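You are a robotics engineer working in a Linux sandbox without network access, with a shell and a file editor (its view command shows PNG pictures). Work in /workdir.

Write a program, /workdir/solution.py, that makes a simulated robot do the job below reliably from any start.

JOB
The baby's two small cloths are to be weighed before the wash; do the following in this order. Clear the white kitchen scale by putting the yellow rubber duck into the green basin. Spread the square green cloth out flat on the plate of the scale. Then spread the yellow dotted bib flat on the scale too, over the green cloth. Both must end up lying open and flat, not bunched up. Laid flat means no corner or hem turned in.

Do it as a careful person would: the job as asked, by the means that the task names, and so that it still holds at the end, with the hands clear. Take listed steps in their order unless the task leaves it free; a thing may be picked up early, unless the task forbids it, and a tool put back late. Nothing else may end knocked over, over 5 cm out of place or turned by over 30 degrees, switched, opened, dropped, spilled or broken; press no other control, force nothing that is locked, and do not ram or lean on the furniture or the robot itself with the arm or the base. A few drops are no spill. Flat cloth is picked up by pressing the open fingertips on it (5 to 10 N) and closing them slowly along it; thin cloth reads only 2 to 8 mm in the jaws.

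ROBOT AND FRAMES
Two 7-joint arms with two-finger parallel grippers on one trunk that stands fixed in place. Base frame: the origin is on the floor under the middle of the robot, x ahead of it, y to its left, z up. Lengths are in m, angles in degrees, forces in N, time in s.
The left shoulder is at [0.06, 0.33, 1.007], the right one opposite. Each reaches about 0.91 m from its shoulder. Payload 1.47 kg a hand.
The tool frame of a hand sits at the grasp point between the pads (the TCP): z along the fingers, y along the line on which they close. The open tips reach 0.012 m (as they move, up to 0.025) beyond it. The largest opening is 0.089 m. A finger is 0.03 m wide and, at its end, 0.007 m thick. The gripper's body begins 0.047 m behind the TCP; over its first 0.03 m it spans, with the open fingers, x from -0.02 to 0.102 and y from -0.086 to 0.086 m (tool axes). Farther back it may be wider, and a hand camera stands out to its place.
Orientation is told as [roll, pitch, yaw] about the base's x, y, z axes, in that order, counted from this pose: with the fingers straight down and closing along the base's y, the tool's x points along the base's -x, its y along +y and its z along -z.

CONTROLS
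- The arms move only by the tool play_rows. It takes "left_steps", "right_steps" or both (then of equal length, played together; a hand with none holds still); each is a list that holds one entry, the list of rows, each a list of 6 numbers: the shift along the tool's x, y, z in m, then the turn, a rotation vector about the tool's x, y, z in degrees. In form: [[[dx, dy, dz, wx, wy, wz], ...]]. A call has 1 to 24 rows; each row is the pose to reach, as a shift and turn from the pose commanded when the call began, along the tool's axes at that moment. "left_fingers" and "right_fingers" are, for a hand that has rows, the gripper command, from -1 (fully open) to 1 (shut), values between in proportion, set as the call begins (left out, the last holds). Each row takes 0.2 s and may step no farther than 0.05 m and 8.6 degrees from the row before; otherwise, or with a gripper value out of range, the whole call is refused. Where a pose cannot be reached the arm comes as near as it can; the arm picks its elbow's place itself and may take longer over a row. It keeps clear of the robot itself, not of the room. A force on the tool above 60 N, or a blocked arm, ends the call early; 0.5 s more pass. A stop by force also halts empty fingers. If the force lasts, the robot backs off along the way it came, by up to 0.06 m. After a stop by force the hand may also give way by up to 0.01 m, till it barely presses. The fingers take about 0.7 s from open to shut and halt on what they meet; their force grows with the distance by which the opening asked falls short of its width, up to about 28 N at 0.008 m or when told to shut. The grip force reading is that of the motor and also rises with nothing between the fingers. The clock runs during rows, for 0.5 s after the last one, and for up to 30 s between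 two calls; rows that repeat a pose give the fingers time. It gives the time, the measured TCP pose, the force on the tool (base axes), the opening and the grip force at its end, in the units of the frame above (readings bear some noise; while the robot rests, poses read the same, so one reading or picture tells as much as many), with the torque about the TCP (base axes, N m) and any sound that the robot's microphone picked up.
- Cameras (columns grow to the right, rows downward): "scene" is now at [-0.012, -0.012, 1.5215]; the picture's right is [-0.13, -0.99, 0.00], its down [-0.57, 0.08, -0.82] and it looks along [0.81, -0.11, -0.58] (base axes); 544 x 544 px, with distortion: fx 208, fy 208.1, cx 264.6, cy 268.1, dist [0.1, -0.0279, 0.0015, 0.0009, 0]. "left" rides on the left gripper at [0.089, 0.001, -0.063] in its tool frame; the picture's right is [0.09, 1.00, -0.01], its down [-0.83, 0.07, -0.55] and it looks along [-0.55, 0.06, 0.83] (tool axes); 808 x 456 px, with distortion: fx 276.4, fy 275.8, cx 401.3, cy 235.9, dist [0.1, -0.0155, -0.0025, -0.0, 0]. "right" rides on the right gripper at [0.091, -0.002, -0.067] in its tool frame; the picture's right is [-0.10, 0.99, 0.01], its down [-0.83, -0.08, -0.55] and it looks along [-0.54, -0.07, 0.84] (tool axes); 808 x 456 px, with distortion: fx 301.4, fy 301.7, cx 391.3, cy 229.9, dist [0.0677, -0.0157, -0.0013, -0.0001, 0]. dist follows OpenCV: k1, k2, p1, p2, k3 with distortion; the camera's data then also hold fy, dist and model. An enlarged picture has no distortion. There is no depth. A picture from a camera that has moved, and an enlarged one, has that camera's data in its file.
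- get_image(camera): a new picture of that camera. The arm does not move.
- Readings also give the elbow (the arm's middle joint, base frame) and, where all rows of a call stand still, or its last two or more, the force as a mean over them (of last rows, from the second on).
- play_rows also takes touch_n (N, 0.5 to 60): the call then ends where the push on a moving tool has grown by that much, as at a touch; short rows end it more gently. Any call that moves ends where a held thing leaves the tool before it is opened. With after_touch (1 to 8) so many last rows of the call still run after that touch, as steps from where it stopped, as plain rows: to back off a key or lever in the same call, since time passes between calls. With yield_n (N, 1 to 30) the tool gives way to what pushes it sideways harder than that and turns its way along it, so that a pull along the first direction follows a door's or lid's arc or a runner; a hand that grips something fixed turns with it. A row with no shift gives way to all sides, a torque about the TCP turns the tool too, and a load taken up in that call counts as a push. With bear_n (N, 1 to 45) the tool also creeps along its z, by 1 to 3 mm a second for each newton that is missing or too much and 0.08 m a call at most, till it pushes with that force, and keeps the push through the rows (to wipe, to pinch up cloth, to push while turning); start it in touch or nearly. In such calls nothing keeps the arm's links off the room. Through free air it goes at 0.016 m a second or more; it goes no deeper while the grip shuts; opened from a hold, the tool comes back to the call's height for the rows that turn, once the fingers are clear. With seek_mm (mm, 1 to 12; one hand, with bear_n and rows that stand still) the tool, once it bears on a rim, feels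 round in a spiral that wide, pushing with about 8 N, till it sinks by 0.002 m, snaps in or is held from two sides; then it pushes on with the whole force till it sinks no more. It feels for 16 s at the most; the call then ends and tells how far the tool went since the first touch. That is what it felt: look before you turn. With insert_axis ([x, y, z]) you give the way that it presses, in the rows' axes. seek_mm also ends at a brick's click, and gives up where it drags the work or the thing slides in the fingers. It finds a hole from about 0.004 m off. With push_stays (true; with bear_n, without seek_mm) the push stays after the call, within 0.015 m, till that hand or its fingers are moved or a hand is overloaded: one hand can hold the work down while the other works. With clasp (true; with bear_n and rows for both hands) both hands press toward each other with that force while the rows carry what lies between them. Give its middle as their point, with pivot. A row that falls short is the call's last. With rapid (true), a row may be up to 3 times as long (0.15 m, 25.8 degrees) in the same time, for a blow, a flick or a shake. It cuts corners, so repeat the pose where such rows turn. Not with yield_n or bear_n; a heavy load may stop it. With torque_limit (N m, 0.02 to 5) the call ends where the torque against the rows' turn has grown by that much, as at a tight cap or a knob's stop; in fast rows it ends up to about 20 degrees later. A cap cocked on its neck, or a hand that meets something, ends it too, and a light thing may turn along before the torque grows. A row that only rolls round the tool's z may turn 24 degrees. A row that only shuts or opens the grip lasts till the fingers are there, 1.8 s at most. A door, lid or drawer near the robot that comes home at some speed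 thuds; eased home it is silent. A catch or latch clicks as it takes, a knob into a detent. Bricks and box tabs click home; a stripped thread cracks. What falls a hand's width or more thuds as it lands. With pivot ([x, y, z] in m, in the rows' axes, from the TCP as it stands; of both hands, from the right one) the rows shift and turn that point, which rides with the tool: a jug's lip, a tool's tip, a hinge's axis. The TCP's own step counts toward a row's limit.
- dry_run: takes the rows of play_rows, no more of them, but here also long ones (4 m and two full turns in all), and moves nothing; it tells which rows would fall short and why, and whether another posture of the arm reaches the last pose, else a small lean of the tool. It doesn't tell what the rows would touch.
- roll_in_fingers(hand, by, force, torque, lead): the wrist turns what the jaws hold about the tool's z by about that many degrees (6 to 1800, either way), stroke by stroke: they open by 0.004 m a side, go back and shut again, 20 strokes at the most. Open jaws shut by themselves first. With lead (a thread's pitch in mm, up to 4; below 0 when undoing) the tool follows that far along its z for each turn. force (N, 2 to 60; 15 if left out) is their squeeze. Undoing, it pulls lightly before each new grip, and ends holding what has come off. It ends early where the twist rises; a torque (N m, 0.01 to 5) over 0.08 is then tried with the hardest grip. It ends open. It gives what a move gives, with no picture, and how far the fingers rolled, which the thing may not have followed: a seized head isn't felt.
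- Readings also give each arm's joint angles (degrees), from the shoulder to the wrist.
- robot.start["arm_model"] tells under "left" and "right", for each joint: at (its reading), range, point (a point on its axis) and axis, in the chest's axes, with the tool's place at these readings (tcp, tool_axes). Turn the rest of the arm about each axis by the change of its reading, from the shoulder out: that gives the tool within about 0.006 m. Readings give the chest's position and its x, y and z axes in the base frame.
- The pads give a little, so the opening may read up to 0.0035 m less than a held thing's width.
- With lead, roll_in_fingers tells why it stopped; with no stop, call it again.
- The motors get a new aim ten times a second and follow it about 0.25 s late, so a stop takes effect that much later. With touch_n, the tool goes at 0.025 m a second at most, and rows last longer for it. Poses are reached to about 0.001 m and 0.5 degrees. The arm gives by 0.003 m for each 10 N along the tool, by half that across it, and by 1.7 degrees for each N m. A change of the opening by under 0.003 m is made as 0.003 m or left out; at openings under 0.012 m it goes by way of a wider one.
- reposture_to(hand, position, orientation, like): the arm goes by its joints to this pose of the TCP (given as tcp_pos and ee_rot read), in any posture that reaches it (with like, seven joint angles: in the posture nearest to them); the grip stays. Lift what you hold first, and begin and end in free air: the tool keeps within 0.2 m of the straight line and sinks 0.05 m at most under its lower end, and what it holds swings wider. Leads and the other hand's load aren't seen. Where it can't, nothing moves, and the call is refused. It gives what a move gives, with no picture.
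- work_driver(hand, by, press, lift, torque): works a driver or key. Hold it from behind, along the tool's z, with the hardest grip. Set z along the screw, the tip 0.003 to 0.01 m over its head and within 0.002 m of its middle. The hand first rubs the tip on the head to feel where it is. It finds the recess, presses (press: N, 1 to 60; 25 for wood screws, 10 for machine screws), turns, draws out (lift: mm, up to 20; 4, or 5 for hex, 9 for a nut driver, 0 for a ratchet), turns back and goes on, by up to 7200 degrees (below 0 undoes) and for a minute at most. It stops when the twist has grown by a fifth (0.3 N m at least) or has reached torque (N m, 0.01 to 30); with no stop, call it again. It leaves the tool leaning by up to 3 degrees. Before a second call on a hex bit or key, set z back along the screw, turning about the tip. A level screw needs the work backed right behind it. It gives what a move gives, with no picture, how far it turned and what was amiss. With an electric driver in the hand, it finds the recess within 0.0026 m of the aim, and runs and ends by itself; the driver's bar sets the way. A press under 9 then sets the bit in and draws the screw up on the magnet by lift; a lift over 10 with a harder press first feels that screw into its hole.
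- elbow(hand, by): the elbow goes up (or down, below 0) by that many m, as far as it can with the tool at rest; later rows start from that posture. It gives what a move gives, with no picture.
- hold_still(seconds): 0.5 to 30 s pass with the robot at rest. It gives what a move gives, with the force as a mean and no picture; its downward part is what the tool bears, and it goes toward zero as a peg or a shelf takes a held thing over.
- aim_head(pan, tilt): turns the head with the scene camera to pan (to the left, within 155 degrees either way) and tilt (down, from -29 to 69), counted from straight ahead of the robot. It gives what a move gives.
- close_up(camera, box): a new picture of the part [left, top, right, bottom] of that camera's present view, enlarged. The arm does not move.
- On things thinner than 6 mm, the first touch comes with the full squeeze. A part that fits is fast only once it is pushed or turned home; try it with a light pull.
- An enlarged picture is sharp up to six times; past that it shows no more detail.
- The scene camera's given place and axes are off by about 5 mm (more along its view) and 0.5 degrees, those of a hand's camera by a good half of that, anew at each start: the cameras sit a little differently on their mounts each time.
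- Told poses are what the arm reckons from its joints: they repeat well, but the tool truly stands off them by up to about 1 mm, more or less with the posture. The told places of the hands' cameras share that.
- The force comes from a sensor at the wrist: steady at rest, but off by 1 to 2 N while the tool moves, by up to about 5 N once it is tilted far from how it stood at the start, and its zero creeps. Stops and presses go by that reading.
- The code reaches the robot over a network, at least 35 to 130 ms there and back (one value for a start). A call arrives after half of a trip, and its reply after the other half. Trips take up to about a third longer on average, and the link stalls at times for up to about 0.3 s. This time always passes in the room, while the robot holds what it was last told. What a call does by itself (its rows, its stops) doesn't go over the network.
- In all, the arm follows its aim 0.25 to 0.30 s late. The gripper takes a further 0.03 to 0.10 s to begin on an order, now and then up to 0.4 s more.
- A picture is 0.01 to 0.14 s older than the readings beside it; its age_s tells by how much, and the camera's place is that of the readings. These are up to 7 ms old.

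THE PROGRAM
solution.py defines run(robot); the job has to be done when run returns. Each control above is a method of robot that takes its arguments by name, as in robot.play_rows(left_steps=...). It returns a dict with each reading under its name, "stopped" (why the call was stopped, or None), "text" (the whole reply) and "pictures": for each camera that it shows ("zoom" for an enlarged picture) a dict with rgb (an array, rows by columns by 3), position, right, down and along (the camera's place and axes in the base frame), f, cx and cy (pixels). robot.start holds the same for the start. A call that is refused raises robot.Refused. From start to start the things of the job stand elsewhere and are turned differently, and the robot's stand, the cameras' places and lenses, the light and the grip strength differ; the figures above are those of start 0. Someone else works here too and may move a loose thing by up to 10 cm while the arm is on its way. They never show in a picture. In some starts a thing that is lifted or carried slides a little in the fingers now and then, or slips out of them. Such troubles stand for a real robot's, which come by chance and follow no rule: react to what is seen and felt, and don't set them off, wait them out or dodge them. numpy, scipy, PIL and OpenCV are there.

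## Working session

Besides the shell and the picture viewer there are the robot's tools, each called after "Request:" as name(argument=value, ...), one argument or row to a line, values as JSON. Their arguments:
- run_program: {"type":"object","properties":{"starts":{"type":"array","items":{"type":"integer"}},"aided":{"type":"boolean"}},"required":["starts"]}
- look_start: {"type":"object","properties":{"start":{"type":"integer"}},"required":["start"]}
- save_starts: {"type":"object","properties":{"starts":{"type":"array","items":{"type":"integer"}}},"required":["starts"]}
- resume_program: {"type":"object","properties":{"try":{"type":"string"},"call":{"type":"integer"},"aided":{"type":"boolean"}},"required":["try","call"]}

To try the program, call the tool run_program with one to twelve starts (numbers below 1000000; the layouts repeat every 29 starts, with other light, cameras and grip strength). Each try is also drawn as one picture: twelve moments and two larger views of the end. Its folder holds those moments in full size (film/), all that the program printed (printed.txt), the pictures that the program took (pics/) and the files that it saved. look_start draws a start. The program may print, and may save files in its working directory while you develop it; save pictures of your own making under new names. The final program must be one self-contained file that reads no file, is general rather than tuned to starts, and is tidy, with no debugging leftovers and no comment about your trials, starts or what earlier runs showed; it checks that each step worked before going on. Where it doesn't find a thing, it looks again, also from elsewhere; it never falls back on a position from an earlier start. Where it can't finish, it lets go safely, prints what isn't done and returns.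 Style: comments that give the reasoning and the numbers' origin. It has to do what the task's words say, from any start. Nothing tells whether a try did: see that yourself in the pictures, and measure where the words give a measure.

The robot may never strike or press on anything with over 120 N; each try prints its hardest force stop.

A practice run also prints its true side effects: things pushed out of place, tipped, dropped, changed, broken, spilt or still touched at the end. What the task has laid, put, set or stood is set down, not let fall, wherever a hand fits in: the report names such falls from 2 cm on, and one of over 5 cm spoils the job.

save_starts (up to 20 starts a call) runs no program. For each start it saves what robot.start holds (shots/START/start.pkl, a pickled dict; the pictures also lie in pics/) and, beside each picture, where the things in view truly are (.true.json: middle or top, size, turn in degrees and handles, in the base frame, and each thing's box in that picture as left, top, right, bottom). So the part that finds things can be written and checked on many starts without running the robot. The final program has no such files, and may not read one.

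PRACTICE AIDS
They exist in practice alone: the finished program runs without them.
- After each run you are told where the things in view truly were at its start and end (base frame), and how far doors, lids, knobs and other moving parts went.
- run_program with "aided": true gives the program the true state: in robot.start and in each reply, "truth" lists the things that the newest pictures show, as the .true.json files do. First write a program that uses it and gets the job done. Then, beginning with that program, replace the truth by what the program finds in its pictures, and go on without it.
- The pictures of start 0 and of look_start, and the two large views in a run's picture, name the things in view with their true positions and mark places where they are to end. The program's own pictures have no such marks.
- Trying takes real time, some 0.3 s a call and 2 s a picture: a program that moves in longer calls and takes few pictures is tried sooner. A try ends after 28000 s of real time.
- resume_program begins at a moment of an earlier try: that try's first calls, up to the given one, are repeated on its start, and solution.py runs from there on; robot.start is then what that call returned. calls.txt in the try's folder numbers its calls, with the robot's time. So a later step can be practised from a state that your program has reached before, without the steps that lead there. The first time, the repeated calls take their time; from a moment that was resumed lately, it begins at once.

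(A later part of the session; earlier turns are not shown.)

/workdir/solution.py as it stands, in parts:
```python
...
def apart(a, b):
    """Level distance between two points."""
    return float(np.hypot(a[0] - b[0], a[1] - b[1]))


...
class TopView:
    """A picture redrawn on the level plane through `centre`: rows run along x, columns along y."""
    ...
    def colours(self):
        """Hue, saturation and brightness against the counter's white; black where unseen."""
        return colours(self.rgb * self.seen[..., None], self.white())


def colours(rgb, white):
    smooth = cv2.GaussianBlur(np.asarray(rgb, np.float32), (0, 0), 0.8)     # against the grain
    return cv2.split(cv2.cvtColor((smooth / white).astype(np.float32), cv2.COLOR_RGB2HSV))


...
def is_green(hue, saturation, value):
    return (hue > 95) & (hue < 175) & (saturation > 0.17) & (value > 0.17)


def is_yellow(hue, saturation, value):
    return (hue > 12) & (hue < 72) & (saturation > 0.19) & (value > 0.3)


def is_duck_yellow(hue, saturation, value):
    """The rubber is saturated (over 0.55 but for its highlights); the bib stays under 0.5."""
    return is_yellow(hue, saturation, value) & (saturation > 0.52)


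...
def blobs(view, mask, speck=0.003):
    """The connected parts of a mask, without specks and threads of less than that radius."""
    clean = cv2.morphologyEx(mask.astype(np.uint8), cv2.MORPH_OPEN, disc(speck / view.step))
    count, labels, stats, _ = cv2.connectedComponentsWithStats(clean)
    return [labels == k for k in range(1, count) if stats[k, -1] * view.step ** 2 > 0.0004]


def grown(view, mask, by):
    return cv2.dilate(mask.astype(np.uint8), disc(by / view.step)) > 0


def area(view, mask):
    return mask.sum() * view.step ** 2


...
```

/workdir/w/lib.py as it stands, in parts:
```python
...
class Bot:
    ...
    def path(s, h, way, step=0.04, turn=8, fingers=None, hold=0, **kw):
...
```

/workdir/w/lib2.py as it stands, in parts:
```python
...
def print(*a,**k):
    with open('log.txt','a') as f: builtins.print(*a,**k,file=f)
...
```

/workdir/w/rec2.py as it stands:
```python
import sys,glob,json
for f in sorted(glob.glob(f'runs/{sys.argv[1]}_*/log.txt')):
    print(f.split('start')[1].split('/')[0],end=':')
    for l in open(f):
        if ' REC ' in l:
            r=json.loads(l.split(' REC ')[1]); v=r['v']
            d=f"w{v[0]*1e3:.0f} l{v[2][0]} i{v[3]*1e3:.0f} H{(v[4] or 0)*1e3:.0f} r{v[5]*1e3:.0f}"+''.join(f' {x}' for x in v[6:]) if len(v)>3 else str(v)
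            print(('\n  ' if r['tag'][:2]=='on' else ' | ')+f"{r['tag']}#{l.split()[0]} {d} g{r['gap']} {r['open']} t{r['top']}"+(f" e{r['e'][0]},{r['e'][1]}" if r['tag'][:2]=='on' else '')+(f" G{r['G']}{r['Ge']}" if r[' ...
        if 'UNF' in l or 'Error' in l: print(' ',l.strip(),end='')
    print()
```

```bash
cd /workdir && sed -n 331,800p p/d_job.py; cat p/z_dev.py; cat w/x1.py
```

```text
        # Leaning toward the shoulder about the closing line keeps both fingertips down.
        outward = heading_of(start - arm.shoulder)
        for lean in range(20, 50, 2):
            poses = [arm.pose_for(point - 0.03 * unit(outward), outward + 90, lean, 0, own=(-0.013, 0, 0.021))
                     for point in (start + 0.025 * UP, via, goal)]
            if all(poses):
                break
        else:
            raise Unfinished(f'the {cloth.name} lies out of reach')
        self.travel(arm, poses[0], opening=0.055)
        if arm.touch_down(0.04):
            arm.stay(3, **arm.pressing(5))
            level = [(at_height(position, arm.position[2]), axes) for position, axes in poses[1:]]
            arm.follow(level, step=0.01, **arm.pressing(5))
            cloth.place = goal
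        arm.shift(0.03 * UP, step=0.015)

    def spread(self, cloth, goal):
        """Lays the cloth, again and again if need be, till it is seen flat around `goal`."""
        tried = []
        for _ in range(8):
            seen = self.look_at(cloth)
            if seen.worst_gap < FLAT_GAP and apart(seen.middle, goal) < ON_TARGET:
                return seen
            pinch = LIGHT_PINCH if self.on_green(cloth, cloth.place) else FIRM_PINCH

            # A fold opens when the cloth hangs from the whole edge opposite.  Among whole edges
            # the one nearest the robot comes first, and one that has just failed last.
            def drawback(edge):
                repeats = sum(abs(wrap(edge.inward - inward)) < 45 for inward in tried[-1:])
                return edge.gap + 0.002 * abs(edge.inward) / 90 + 0.005 * repeats * (seen.worst_gap > FLAT_GAP)

            plans = ((edge, self.plan_lay(cloth, edge, goal, pinch)) for edge in sorted(seen.edges, key=drawback))
            edge, plan = next((item for item in plans if item[1]), (None, None))
            if plan is None:
                if cloth is self.green and apart(self.bib.place, cloth.place) < 0.25:
                    self.slide_nearer(self.bib, 0.37)       # it lies in the way
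                self.slide_nearer(cloth, 0.19)
            elif self.lay(cloth, seen, plan, pinch):
                cloth.place = goal
                tried.append(heading_of(goal - plan[3][-1][0]))
            else:
                tried.append(edge.inward)
        raise Unfinished(f'the {cloth.name} does not come to lie flat')

    # ---- the whole

    def let_go(self, arm):
        """Sets down what the hand still holds, and opens it."""
        if arm.shut:
            if arm.opening > 0.001:
                arm.touch_down(arm.position[2] - self.counter)
            arm.stay(opening=WIDE_OPEN)

    def work(self):
        self.clear_scale(self.survey())
        self.to_do.pop(0)
        self.measure_scale(self.scale.plate)
        for cloth in self.green, self.bib:
            self.spread(cloth, self.scale.plate)
            self.to_do.pop(0)

    def withdraw(self):
        if self.busy:
            self.let_go(self.busy)
            self.park(self.busy)


def run(robot):
    job = Job(robot)
    for part in job.work, job.withdraw:
        try:
            part()
        except (Unfinished, robot.Refused) as trouble:
            print(f'Stopped: {trouble}.')
    print('Not done: ' + '; '.join(job.to_do) + '.' if job.to_do else 'Done.')


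# ---- development wrapper (not part of the final program)
import pickle, json, traceback, time as _time
_run = run
def _f(x):
    if isinstance(x, (float, np.floating)): return '%.4g' % x
    if isinstance(x, np.ndarray): return '[' + ' '.join('%.3f' % v for v in x) + ']' if x.ndim == 1 else 'M'
    if isinstance(x, (tuple, list)): return '(' + ','.join(map(_f, x)) + ')'
    if isinstance(x, dict): return 'pic' if 'rgb' in x else str({k: _f(v) for k, v in x.items()})
    if isinstance(x, (Arm, Cloth)): return x.name
    if isinstance(x, (Job, TopView)): return ''
    if isinstance(x, Sighting): return f'mid {_f(x.middle)} worst {x.worst_gap*1e3:.0f} edges ' + ' '.join(f'{e.inward:.0f}:{e.gap*1e3:.1f}' for e in x.edges)
    if isinstance(x, (Basin, Scale, Edge)): return _f(list(vars(x).values()))
    return str(x)
def run(robot):
    LOG = open('log.txt', 'w', buffering=1); S = dict(t=0, n=0, tag='', d=0); T = {}; SH = []
    def log(*a): print(f"{S['n']:3d} {S['t']:6.1f}", *a, file=LOG)
    class P:
        Refused = robot.Refused; start = robot.start
        def __getattr__(s, n):
            def f(**k):
                r = getattr(robot, n)(**k); S['n'] += 1; S['t'] = r.get('time', S['t'])
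                t = r.get('truth') or []
                for x in (t.get('things', []) if isinstance(t, dict) else t): T[x['name']] = x
                for p in (r.get('pictures') or {}).values(): SH.append((f"{S['n']}", p, json.loads(json.dumps(T)), S['tag']))
                if n == 'play_rows':
                    h = 'left' if 'left_steps' in k else 'right'
                    log('   .', h[0], len(k[h + '_steps'][0]), r[h + '_tcp_pos'], r[h + '_ee_rot'], r[h + '_force'], r[h + '_grip_width'], r[h + '_grip_force'], [round(x) for x in r[h + '_joint angles']], (r['stopped'] or '')[:75], *[l[:200] for l in r['text'].split('\n') if 'out of reach' in l or 'sound' in l])
                return r
            return f
    def truth(n):
        t = T.get(n)
        if not t or 'kitchen scale pan' not in T: return ''
        pan = T['kitchen scale pan']; e = (np.mean(t['own_corners'], 0) - pan['top']) @ rot('z', pan['yaw'] + 90)
        return f"TRUE {n[:4]} open {t['lies_open']} top {1e3*(t['top_z']-pan['top'][2]):.0f} e {1e3*e[0]:.0f},{1e3*e[1]:.0f}"
    def wrapf(f, n):
        def g(*a, **k):
            S['tag'] = n; r = f(*a, **k); x = ''
            if n == 'look_at': x = truth('wiping cloth') + (' ' + truth('baby bib') if a[1].name == 'bib' else '')
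            if n == 'survey': x = f"counter {a[0].counter:.4f} shift {a[0].left.camera_shift:.4f} " + str(T.get('drip basin', {}).get('foot_top_z'))
            if n == 'plan_lay': log(n, _f(a[2]), '->', r and _f([r[0], r[1][0]]))
            else: log(n, _f(a[1]) if len(a) > 1 else '', '->', _f(r), x)
            return r
        return g
    for n in vars(Job).copy():
        if n in ('survey search_duck measure_basin take_duck put_duck_in_basin look_at plan_lay lay slide_nearer free_spot smooth green_undisturbed lies_as_seen hangs_open'.split()): setattr(Job, n, wrapf(getattr(Job, n), n))
    for n in 'sweep_counter find_basin find_duck find_scale'.split(): globals()[n] = wrapf(globals()[n], n)
    try: globals().get('experiment', lambda r, *a: _run(r))(P(), log, T)
    except Exception: log(traceback.format_exc()); print('CRASH')
    finally: pickle.dump(SH, open('shots.pkl', 'wb'))
def experiment(robot, log, T):
    import os
    j = Job(robot); rng = np.random.default_rng(int.from_bytes(os.urandom(4), 'little')); ch = lambda *a: a[rng.integers(len(a))]
    j.clear_scale(j.survey()); j.measure_scale(j.scale.plate); u = unit(j.scale.heading)
    j.look_at(j.bib); home = j.bib.place - [0.02, 0.02, 0]
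    j.spread(j.green, j.scale.plate + 0.005 * u); goal = j.scale.plate - 0.005 * u; arm = j.left
    def rec(tag, v, seen, **k):
        b, g = T['baby bib'], T['wiping cloth']; pan = T['kitchen scale pan']['top']
        e = lambda t: [round(1e3 * x) for x in ((np.mean(t['own_corners'], 0) - pan) @ rot('z', j.scale.heading))[:2]]
        log('REC', json.dumps(dict(tag=tag, v=v, gap=round(seen.worst_gap * 1e3), open=b['lies_open'], top=round(1e3 * (b['top_z'] - j.bed(j.bib, j.bib.place))), e=e(b), G=g['lies_open'], Ge=e(g), **k)))
    def move(seen, to, v, tag):
        edge = seen.edges[0]; plan = j.plan_lay(j.bib, edge, to, v)
        if plan is None: raise Unfinished('no plan')
        if j.lay(j.bib, seen, plan, v): j.bib.place = to
        seen = j.look_at(j.bib); rec(tag, v, seen); return seen
    def smooth(seen, kind, F):
        k = int(np.argmax([e.gap for e in seen.edges])); e = seen.edges[k]; h = wrap(e.inward, 180); z = j.bed(j.bib, j.bib.place)
        if kind == 'stroke': p, w = e.point + 0.012 * unit(e.inward), 0.004
        elif k % 2: p, w = seen.centroid - 0.03 * unit(seen.edges[0].inward), 0.05
        else: p, w = e.point + 0.034 * unit(e.inward), 0.05
        pose = next((q for q in (arm.pose_for(at_height(p, z), h, l, 3) for l in (0, 4, 8, 12, 18, 24)) if q and j.clears_basin(q)), None)
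        if pose is None: return seen
        j.travel(arm, (pose[0] + 0.035 * UP, pose[1]), opening=w); arm.touch_down(0.05, 1.5); arm.stay(2, **arm.pressing(F))
        if kind == 'stroke': arm.shift(-unit(e.inward) * min(0.025, seen.worst_gap), step=0.004, **arm.pressing(F))
        else: arm.stay(5, opening=WIDE_OPEN, **arm.pressing(F))
        arm.shift(0.04 * UP, step=0.015); seen = j.look_at(j.bib); rec(kind, [k, F], seen); return seen
    seen = j.look_at(j.bib)
    try:
        for n in range(4):
            v = (ch(0.026, 0.034), 7, ch((0, 4), (4,)), ch(-0.005, -0.001), ch(0.072, 0.095, None), ch(0.016, 0.021))
            seen = move(seen, goal, v, f'on{n}')
            for kind in rng.permutation(['stroke', 'spreader']):
                if seen.worst_gap > 0.008 and j.on_green(j.bib, j.bib.place): seen = smooth(seen, str(kind), ch(2, 4))
            if n == 3 or T['wiping cloth']['lies_open'] < 0.97: break
            if j.on_green(j.bib, j.bib.place): seen = move(seen, home, (ch(0.016, 0.02), 3, ch((0, 4, 8, 12), (12,)), -0.002, 0.075, 0.012), f'off{n}')
            if apart(T['wiping cloth']['centre'], goal) > 0.03 or T['wiping cloth']['lies_open'] < 0.97 or seen.worst_gap > 0.015: break
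    except Unfinished as e: log('UNF', e)
    j.withdraw()
```

```bash
cd /workdir && cat w/lg.py; python3 w/rec2.py 012 | cut -c1-150 | head -80; ls; ls runs 2>/dev/null | tail -3
```

```text
import sys,glob,re
# lg.py run [starts] : one compact line per cloth look
for f in sorted(glob.glob(f'runs/{sys.argv[1]}_*/log.txt')):
    s=f.split('start')[1].split('/')[0]
    if len(sys.argv)>2 and s not in sys.argv[2].split(','): continue
    o=s+':'; ws=[]; n=0
    for l in open(f):
        p=l.split()
        if len(p)<3: continue
        if p[2]=='.': m=re.search(r'\] ([\d.]+) ([\d.]+)',l); ws.append(float(m[1]))
        elif p[2]=='survey': m=re.search(r'counter (\S+) shift (\S+) \[?([\d.]*)',l); o+=f' dz{1e3*(float(m[1])-float(m[3] or m[1])):+.0f}'
        elif p[2]=='take_duck': o+=' D' if p[-1]!='None' else ' d-'
        elif p[2]=='put_duck_in_basin' and p[-1]=='False': o+='slip'
        elif p[2]=='slide_nearer': o+=' slide'
        elif p[2]=='plan_lay' and p[-1]!='None': ws=[]; plan=l.split('-> (')[1][0]+'%.0f'%float(l.split('],')[1].split(',')[0])
        elif p[2]=='lay': o+=f" <{plan} w{min(ws)*1e3:.1f}>"
        elif p[2]=='look_at':
            t=re.findall(r'open (\S+) top (\S+) e (\S+)',l); g=re.search(r'worst (\d+)',l)[1]
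            if t and float(t[-1][1])<-5 and t[-1][0]=='1.0': o+=f' {p[3][0].upper()}'
            else: o+=f" #{p[0]}{p[3][0]}:g{g}"+(f"/{t[-1][0]}/t{t[-1][1]}/{t[-1][2]}"+(f"(G{t[0][0]})" if len(t)>1 and t[0][0]!='1.0' else '') if t else '')
        elif p[2] in('smooth','green_undisturbed','hangs_open'): o+=f' {p[2][:6]}={p[-1][0]}'
        if 'out of reach' in l: o+=' REACH'
        if 'Traceback' in l: o+=' CRASH'
    print(o)
1:
  on0#60 w34 l4 i-5 H0 r21 g3 1.0 t5 e-9,-5 | off0#68 w16 l12 i-2 H75 r12 g3 1.0 t7 G1.0[15, -3]
  on1#78 w34 l4 i-1 H72 r21 g7 1.0 t8 e-22,-5 | off1#89 w20 l0 i-2 H75 r12 g75 0.65 t27
10:
  on0#60 w34 l0 i-1 H0 r16 g20 0.98 t17 e-1,-2 | stroke#67 [1, 2] g21 1.0 t13 G1.0[-2, -15] | spreader#74 [1, 2] g11 1.0 t10 G1.0[-3, -21] | off0#85 w
11:
  on0#67 w34 l4 i-5 H95 r21 g2 1.0 t3 e-9,-3 | off0#75 w16 l12 i-2 H75 r12 g2 1.0 t3 G1.0[15, -3]
  on1#85 w34 l0 i-5 H72 r16 g3 1.0 t6 e-24,-6 G1.0[-11, -7] | off1#93 w20 l0 i-2 H75 r12 g2 1.0 t6 G1.0[1, -10]
  on2#103 w26 l0 i-1 H95 r21 g25 1.0 t25 e-11,-4 | spreader#110 [2, 4] g5 1.0 t3 | off2#118 w16 l12 i-2 H75 r12 g4 1.0 t3 G1.0[7, -12]
  on3#128 w34 l0 i-1 H0 r16 g3 1.0 t5 e-4,-1
12:
  on0#59 w26 l0 i-5 H95 r21 g1 1.0 t3 e-6,-1 | off0#67 w16 l0 i-2 H75 r12 g1 1.0 t3 G1.0[21, 2]
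  on1#77 w26 l0 i-1 H72 r16 g2 1.0 t3 e-11,-2 G1.0[14, 1] | off1#88 w20 l12 i-2 H75 r12 g42 0.95 t17 G1.0[13, 1]
13:
  on0#59 w34 l4 i-5 H72 r21 g2 1.0 t5 e-7,-4 | off0#70 w16 l12 i-2 H75 r12 g48 0.89 t17
15:
  on0#68 w34 l0 i-5 H0 r16 g3 1.0 t6 e-7,-2 | off0#79 w20 l0 i-2 H75 r12 g49 0.95 t15
2:
  on0#59 w34 l0 i-5 H95 r21 g2 1.0 t4 e-10,0 | off0#70 w20 l0 i-2 H75 r12 g51 0.95 t18
3:
  on0#59 w34 l4 i-1 H72 r16 g5 1.0 t14 e-7,3 G0.89[-7, -4]
5:
  on0#61 w26 l0 i-5 H72 r16 g3 1.0 t21 e-6,-2 G0.95[-6, -3]
6:
  on0#59 w26 l0 i-5 H95 r16 g3 1.0 t19 e-6,-3 G0.97[1, -8] | off0#70 w16 l0 i-2 H75 r12 g43 0.96 t19
7:
  on0#68 w34 l0 i-5 H0 r21 g2 1.0 t5 e-8,-2 | off0#79 w16 l12 i-2 H75 r12 g48 0.96 t24
8:
mk.sh
p
pics
runs
shots
solution.py
start0
w
012_start6
012_start7
012_start8
```

View /workdir/start0/pics/000_scene.png

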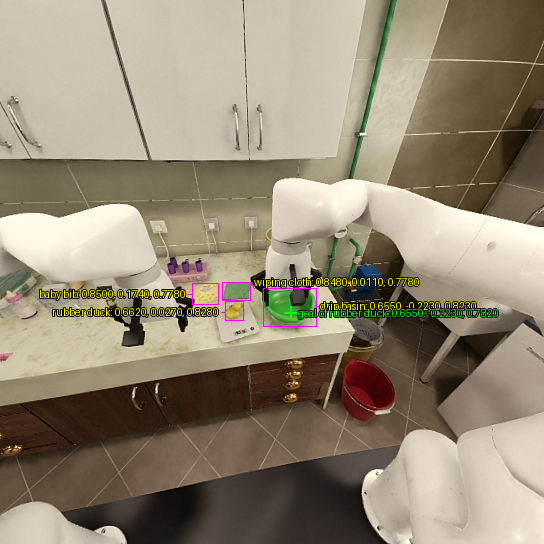

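```bash
cd /workdir && grep -n "" runs/012_start8/log.txt | sed -n 22,75p | sed -E 's/\[-?[0-9]+(, -?[0-9]+){6}\]//' | cut -c1-190; ls runs/012_start8 runs/012_start8/film; grep -l "put_duck_in_basin.*False" runs/*/log.txt
```

```text
22: 20   29.2 find_duck [0.498 0.127 0.816] -> ([0.511 0.124 0.816],105.8) 
23: 21   32.8    . r 14 [0.5132, 0.1179, 0.81] [0.1, 18.0, -70.7] [0.1, 0.1, 0.0] 0.0888 0.0  
24: 22   34.6    . r 1 [0.5131, 0.1179, 0.81] [0.1, 18.0, -70.7] [0.2, -0.2, 0.1] 0.0631 27.8  
25: 22   34.6 take_duck [0.498 0.127 0.812] -> right 
26: 23   36.3    . r 5 [0.5132, 0.1172, 0.9066] [-0.2, 18.1, -70.8] [-0.1, -0.4, 0.0] 0.0353 2.7  stopped in row 5 (right hand): the held thing left the tool; the commanded 
27: 23   36.3 put_duck_in_basin right -> False 
28: 24   41.8    . r 24 [0.513, 0.1176, 0.8359] [-0.2, 18.1, -70.8] [0.1, -0.4, 0.0] 0.0 22.8  
29: 25   45.1    . r 24 [0.5132, 0.1172, 0.8016] [-0.2, 18.1, -70.8] [0.1, 0.1, 0.6] 0.0 22.9  stopped in row 14 (right hand): the force on the tool changed by as much as
30: 26   46.8    . r 1 [0.5129, 0.1169, 0.8016] [-0.2, 18.1, -70.8] [0.0, 0.1, -0.2] 0.0888 0.0  
31: 27   49.9    . r 11 [0.506, -0.1647, 1.0099] [-0.1, 21.1, -90.2] [-0.6, 0.4, -0.1] 0.0888 0.0  
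32: 28   49.9 find_basin [0.506 -0.104 0.759] -> ([0.506 -0.102 0.759],0.1133,0.09024) 
33: 28   49.9 find_duck [0.506 -0.102 0.799] -> None 
34: 28   49.9 measure_basin  -> False 
35: 29   53.0    . r 7 [0.4005, -0.4193, 1.0296] [0.0, 14.9, -89.9] [-0.3, 0.1, -0.3] 0.0888 0.1  
36: 32   54.1 find_duck (0.66,0.05,0.8093) -> ([0.497 0.187 0.809],129.1) 
37: 32   54.1 search_duck  -> [0.497 0.187 0.809] 
38: 33   58.0    . r 15 [0.497, 0.1273, 0.9433] [0.1, 21.0, -89.7] [0.1, 0.3, 0.0] 0.0888 0.0  
39: 34   58.0 find_duck [0.497 0.187 0.816] -> ([0.503 0.183 0.816],105.2) 
40: 35   60.6    . r 5 [0.5047, 0.1764, 0.876] [0.2, 18.1, -74.9] [-0.1, 0.0, 0.0] 0.0888 0.0  
41: 36   60.6 find_duck [0.497 0.187 0.816] -> ([0.502 0.184 0.816],102.6) 
42: 37   64.2    . r 14 [0.5029, 0.1772, 0.8101] [0.1, 18.1, -74.9] [-0.2, -0.1, 0.2] 0.0888 0.2  
43: 38   66.1    . r 1 [0.5034, 0.1771, 0.8101] [-0.2, 18.2, -75.0] [-0.3, 0.2, 0.0] 0.0631 28.1  
44: 38   66.1 take_duck [0.497 0.187 0.809] -> right 
45: 39   67.8    . r 5 [0.503, 0.1771, 0.9089] [-0.3, 18.1, -75.0] [-0.4, 0.0, -0.6] 0.0631 28.1  
46: 40   69.3    . r 10 [0.5042, 0.0653, 0.9091] [0.2, 18.1, -74.9] [-0.7, 0.3, 0.0] 0.0 14.3  stopped in row 5 (right hand): the held thing left the tool; the commanded 
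47: 40   69.3 put_duck_in_basin right -> False 
48: 41   70.7    . r 1 [0.5044, 0.065, 0.9093] [0.0, 18.0, -75.0] [-0.4, 0.0, 0.0] 0.0888 0.0  
49: 42   72.8    . r 7 [0.5052, -0.1627, 1.0095] [0.1, 21.2, -89.9] [-0.4, 0.3, 0.1] 0.0888 0.1  
50: 43   72.8 find_basin [0.506 -0.102 0.759] -> ([0.506 -0.104 0.759],0.1114,0.08874) 
51: 43   72.8 find_duck [0.506 -0.104 0.799] -> None 
52: 43   72.8 measure_basin  -> False 
53: 44   75.9    . r 7 [0.4014, -0.4191, 1.0299] [-0.1, 14.9, -90.1] [-0.5, 0.5, -0.1] 0.0888 0.1  
54: 47   77.0 find_duck (0.66,0.05,0.8093) -> ([0.468 -0.335 0.809],122.5) 
55: 47   77.0 search_duck  -> [0.468 -0.335 0.809] 
56: 48   79.7    . r 4 [0.4663, -0.397, 0.9261] [0.1, 21.0, -90.1] [-0.3, 0.5, -0.1] 0.0888 0.1  
57: 49   79.7 find_duck [0.468 -0.335 0.799] -> ([0.549 -0.401 0.799],171.7) 
58: 49   79.7 take_duck [0.468 -0.335 0.809] -> None 
59: 50   81.5    . r 4 [0.3997, -0.4198, 1.0296] [0.3, 14.9, -89.8] [0.3, 0.1, -0.2] 0.0888 0.1  
60: 53   82.5 find_duck (0.66,0.05,0.8093) -> ([0.468 -0.335 0.809],122.5) 
61: 53   82.5 search_duck  -> [0.468 -0.335 0.809] 
62: 54   84.4    . r 4 [0.4675, -0.3953, 0.9257] [-0.3, 21.1, -90.0] [-0.5, 0.4, -0.2] 0.0888 0.0  
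63: 55   84.4 find_duck [0.468 -0.335 0.799] -> ([0.551 -0.399 0.799],173.3) 
64: 55   84.4 take_duck [0.468 -0.335 0.809] -> None 
65: 56   86.0    . r 4 [0.3998, -0.4203, 1.0289] [0.1, 15.0, -90.2] [-0.5, 0.1, 0.1] 0.0888 0.1  
66: 59   87.0 find_duck (0.66,0.05,0.8093) -> ([0.468 -0.335 0.809],122.5) 
67: 59   87.0 search_duck  -> [0.468 -0.335 0.809] 
68: 60   88.8    . r 4 [0.4682, -0.3949, 0.9272] [0.1, 20.7, -89.6] [0.0, 0.0, 0.4] 0.0888 0.1  
69: 61   88.8 find_duck [0.468 -0.335 0.799] -> ([0.550 -0.398 0.799],172.5) 
70: 61   88.8 take_duck [0.468 -0.335 0.809] -> None 
71: 62   90.3    . r 4 [0.3996, -0.4208, 1.0293] [0.3, 15.3, -90.2] [-0.4, 0.3, -0.4] 0.0888 0.1  
72: 65   91.4 find_duck (0.66,0.05,0.8093) -> ([0.468 -0.335 0.809],122.5) 
73: 65   91.4 search_duck  -> [0.468 -0.335 0.809] 
74: 66   93.1    . r 4 [0.4673, -0.3951, 0.925] [-0.6, 20.8, -90.1] [-0.3, 0.4, -0.1] 0.0888 0.1  
75: 67   93.1 find_duck [0.468 -0.335 0.799] -> ([0.549 -0.399 0.799],174.8) 
runs/012_start8:
calls.txt
film
film.png
log.txt
pics
printed.txt
shots.pkl
solution.py

runs/012_start8/film:
00_0s.png
01_9s.png
02_22s.png
03_33s.png
04_47s.png
05_54s.png
06_66s.png
07_77s.png
08_83s.png
09_92s.png
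10_100s.png
11_105s.png
runs/012_start8/log.txt
```

```bash
cd /workdir && cat w/t6.py | head -30; ls shots | tr '\n' ' '; cat > w/t10.py <<'E'
import sys,glob,pickle; sys.path.insert(0,'.')
from solution import *
def stats(picture, near, half, step):
    view = TopView(picture, near, half, step); hue, saturation, value = view.colours(); o=[]
    backdrop = ((saturation < 0.2) & (value > 0.35)) | is_green(hue, saturation, value)
    for blob in blobs(view, is_duck_yellow(hue, saturation, value), 0.005):
        glossy = grown(view, blob, 0.012) & is_yellow(hue, saturation, value) & (saturation > 0.3)
        blob = ndimage.binary_fill_holes(blob | glossy); around = grown(view, blob, 0.02) & ~blob & view.seen
        if not 0.0015 < area(view, blob) < 0.009 or backdrop[around].mean() < 0.4: continue
        o.append((view.points[blob].mean(0), area(view,blob), backdrop[around].mean(), np.median(value[blob]), np.percentile(value[blob],90), np.median(saturation[blob]),np.median(value[around])))
    return o
T=[];F=[]
for f in sorted(glob.glob('runs/01[12]_*/shots.pkl')):
    for n,p,t,tag in pickle.load(open(f,'rb')):
        if tag not in('search_duck','take_duck','find_duck','sweep_counter','measure_basin') or 'rubber duck' not in t: continue
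        d=np.array(t['rubber duck'].get('centre') or t['rubber duck'].get('top')); z=t['drip basin']['foot_top_z']; z=np.ravel(z)[0]
        for s in stats(p,(0.66,0.05,z+0.05),(0.36,0.6),0.003): (T if apart(s[0],d)<0.06 else F).append(s[1:])
np.set_printoptions(precision=3,suppress=True)
print(len(T),np.percentile(T,[0,5,50,100],axis=0)); print(len(F),np.percentile(F,[0,50,100],axis=0))
E
python3 w/t10.py
```

```text
import pickle,glob,sys,time
exec(open('p/a_geom.py').read()+open('p/b_find.py').read())
mm=lambda a,b:'%+.0f,%+.0f'%tuple(1e3*(np.array(a)[:2]-np.array(b)[:2]))
for f in sorted(glob.glob('runs/006*/shots.pkl')):
    D={x[0]:x[1:] for x in pickle.load(open(f,'rb'))}; o=f.split('start')[1][:2]
    T=D['over0'][1]; z=T['drip basin']['foot_top_z'][0]
    p=D['over0'][0]; B=find_basin(p,(0.68,0),z,(0.45,0.65)); 
    for t in('duck_top','duck_pre'):
        p,T,r=D[t]; c=T['rubber duck']['centre']; b=find_duck(p,at_height(c,z+0.057),0.2); o+=' '+(mm(b[0],c)+'/%+.0f'%wrap(b[1]-T['rubber duck']['yaw'],180) if b else 'none')
    for C,k in((Cloth('wiping cloth',is_green,0.017),'wip'),(Cloth('baby bib',is_yellow,0.012),'bab')):
        p,T,r=D['over0']; v=TopView(p,(0.72,0.1,z),(0.36,0.55),0.003); m=C.mask(v,B); o+=f' | {k} '+(mm(v.points[m].mean(0),T[C.name]['centre']) if m is not None else 'none')
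        if k+'_top' not in D: continue
        p,T,r=D[k+'_top']; t=T[C.name]; v=TopView(p,at_height(t['centre'],z+0.003),0.15,0.001); m=C.mask(v,B); C.learn(v,m); t0=time.time(); S=Sighting(C,v,m)
        e=min(S.edges,key=lambda e:abs(e.inward)); oc=np.array(t['own_corners'])
        o+=f" {mm(S.middle,oc.mean(0))} a{e.inward-heading_of(oc[2]-oc[1]+oc[3]-oc[0]):+.0f} {C.size[0]*1e3:.0f}x{C.size[1]*1e3:.0f} A{area(v,m)*1e4:.0f} g{S.worst_gap*1e3:.0f}"
        if k+'_pre' in D:
            p,T,r=D[k+'_pre']; o+=' sh%+.1f'%(1e3*camera_shift(p,np.array(r['left_tcp_pos']),rot('xyz',r['left_ee_rot'])@FINGERS_DOWN))
    print(o,'%.1f'%(time.time()-t0))
0 1 10 11 12 13 14 15 16 17 18 19 2 3 4 5 6 7 8 9 115 [[0.003 0.657 0.697 0.807 0.556 0.34 ]
 [0.004 0.781 0.764 0.862 0.595 0.449]
 [0.004 0.948 0.912 1.034 0.733 0.912]
 [0.006 0.978 1.226 1.32  0.866 1.251]]
59 [[0.002 0.416 0.409 0.529 0.524 0.38 ]
 [0.002 0.6   0.532 0.648 0.596 0.55 ]
 [0.003 0.654 0.859 0.979 0.696 0.856]]
```

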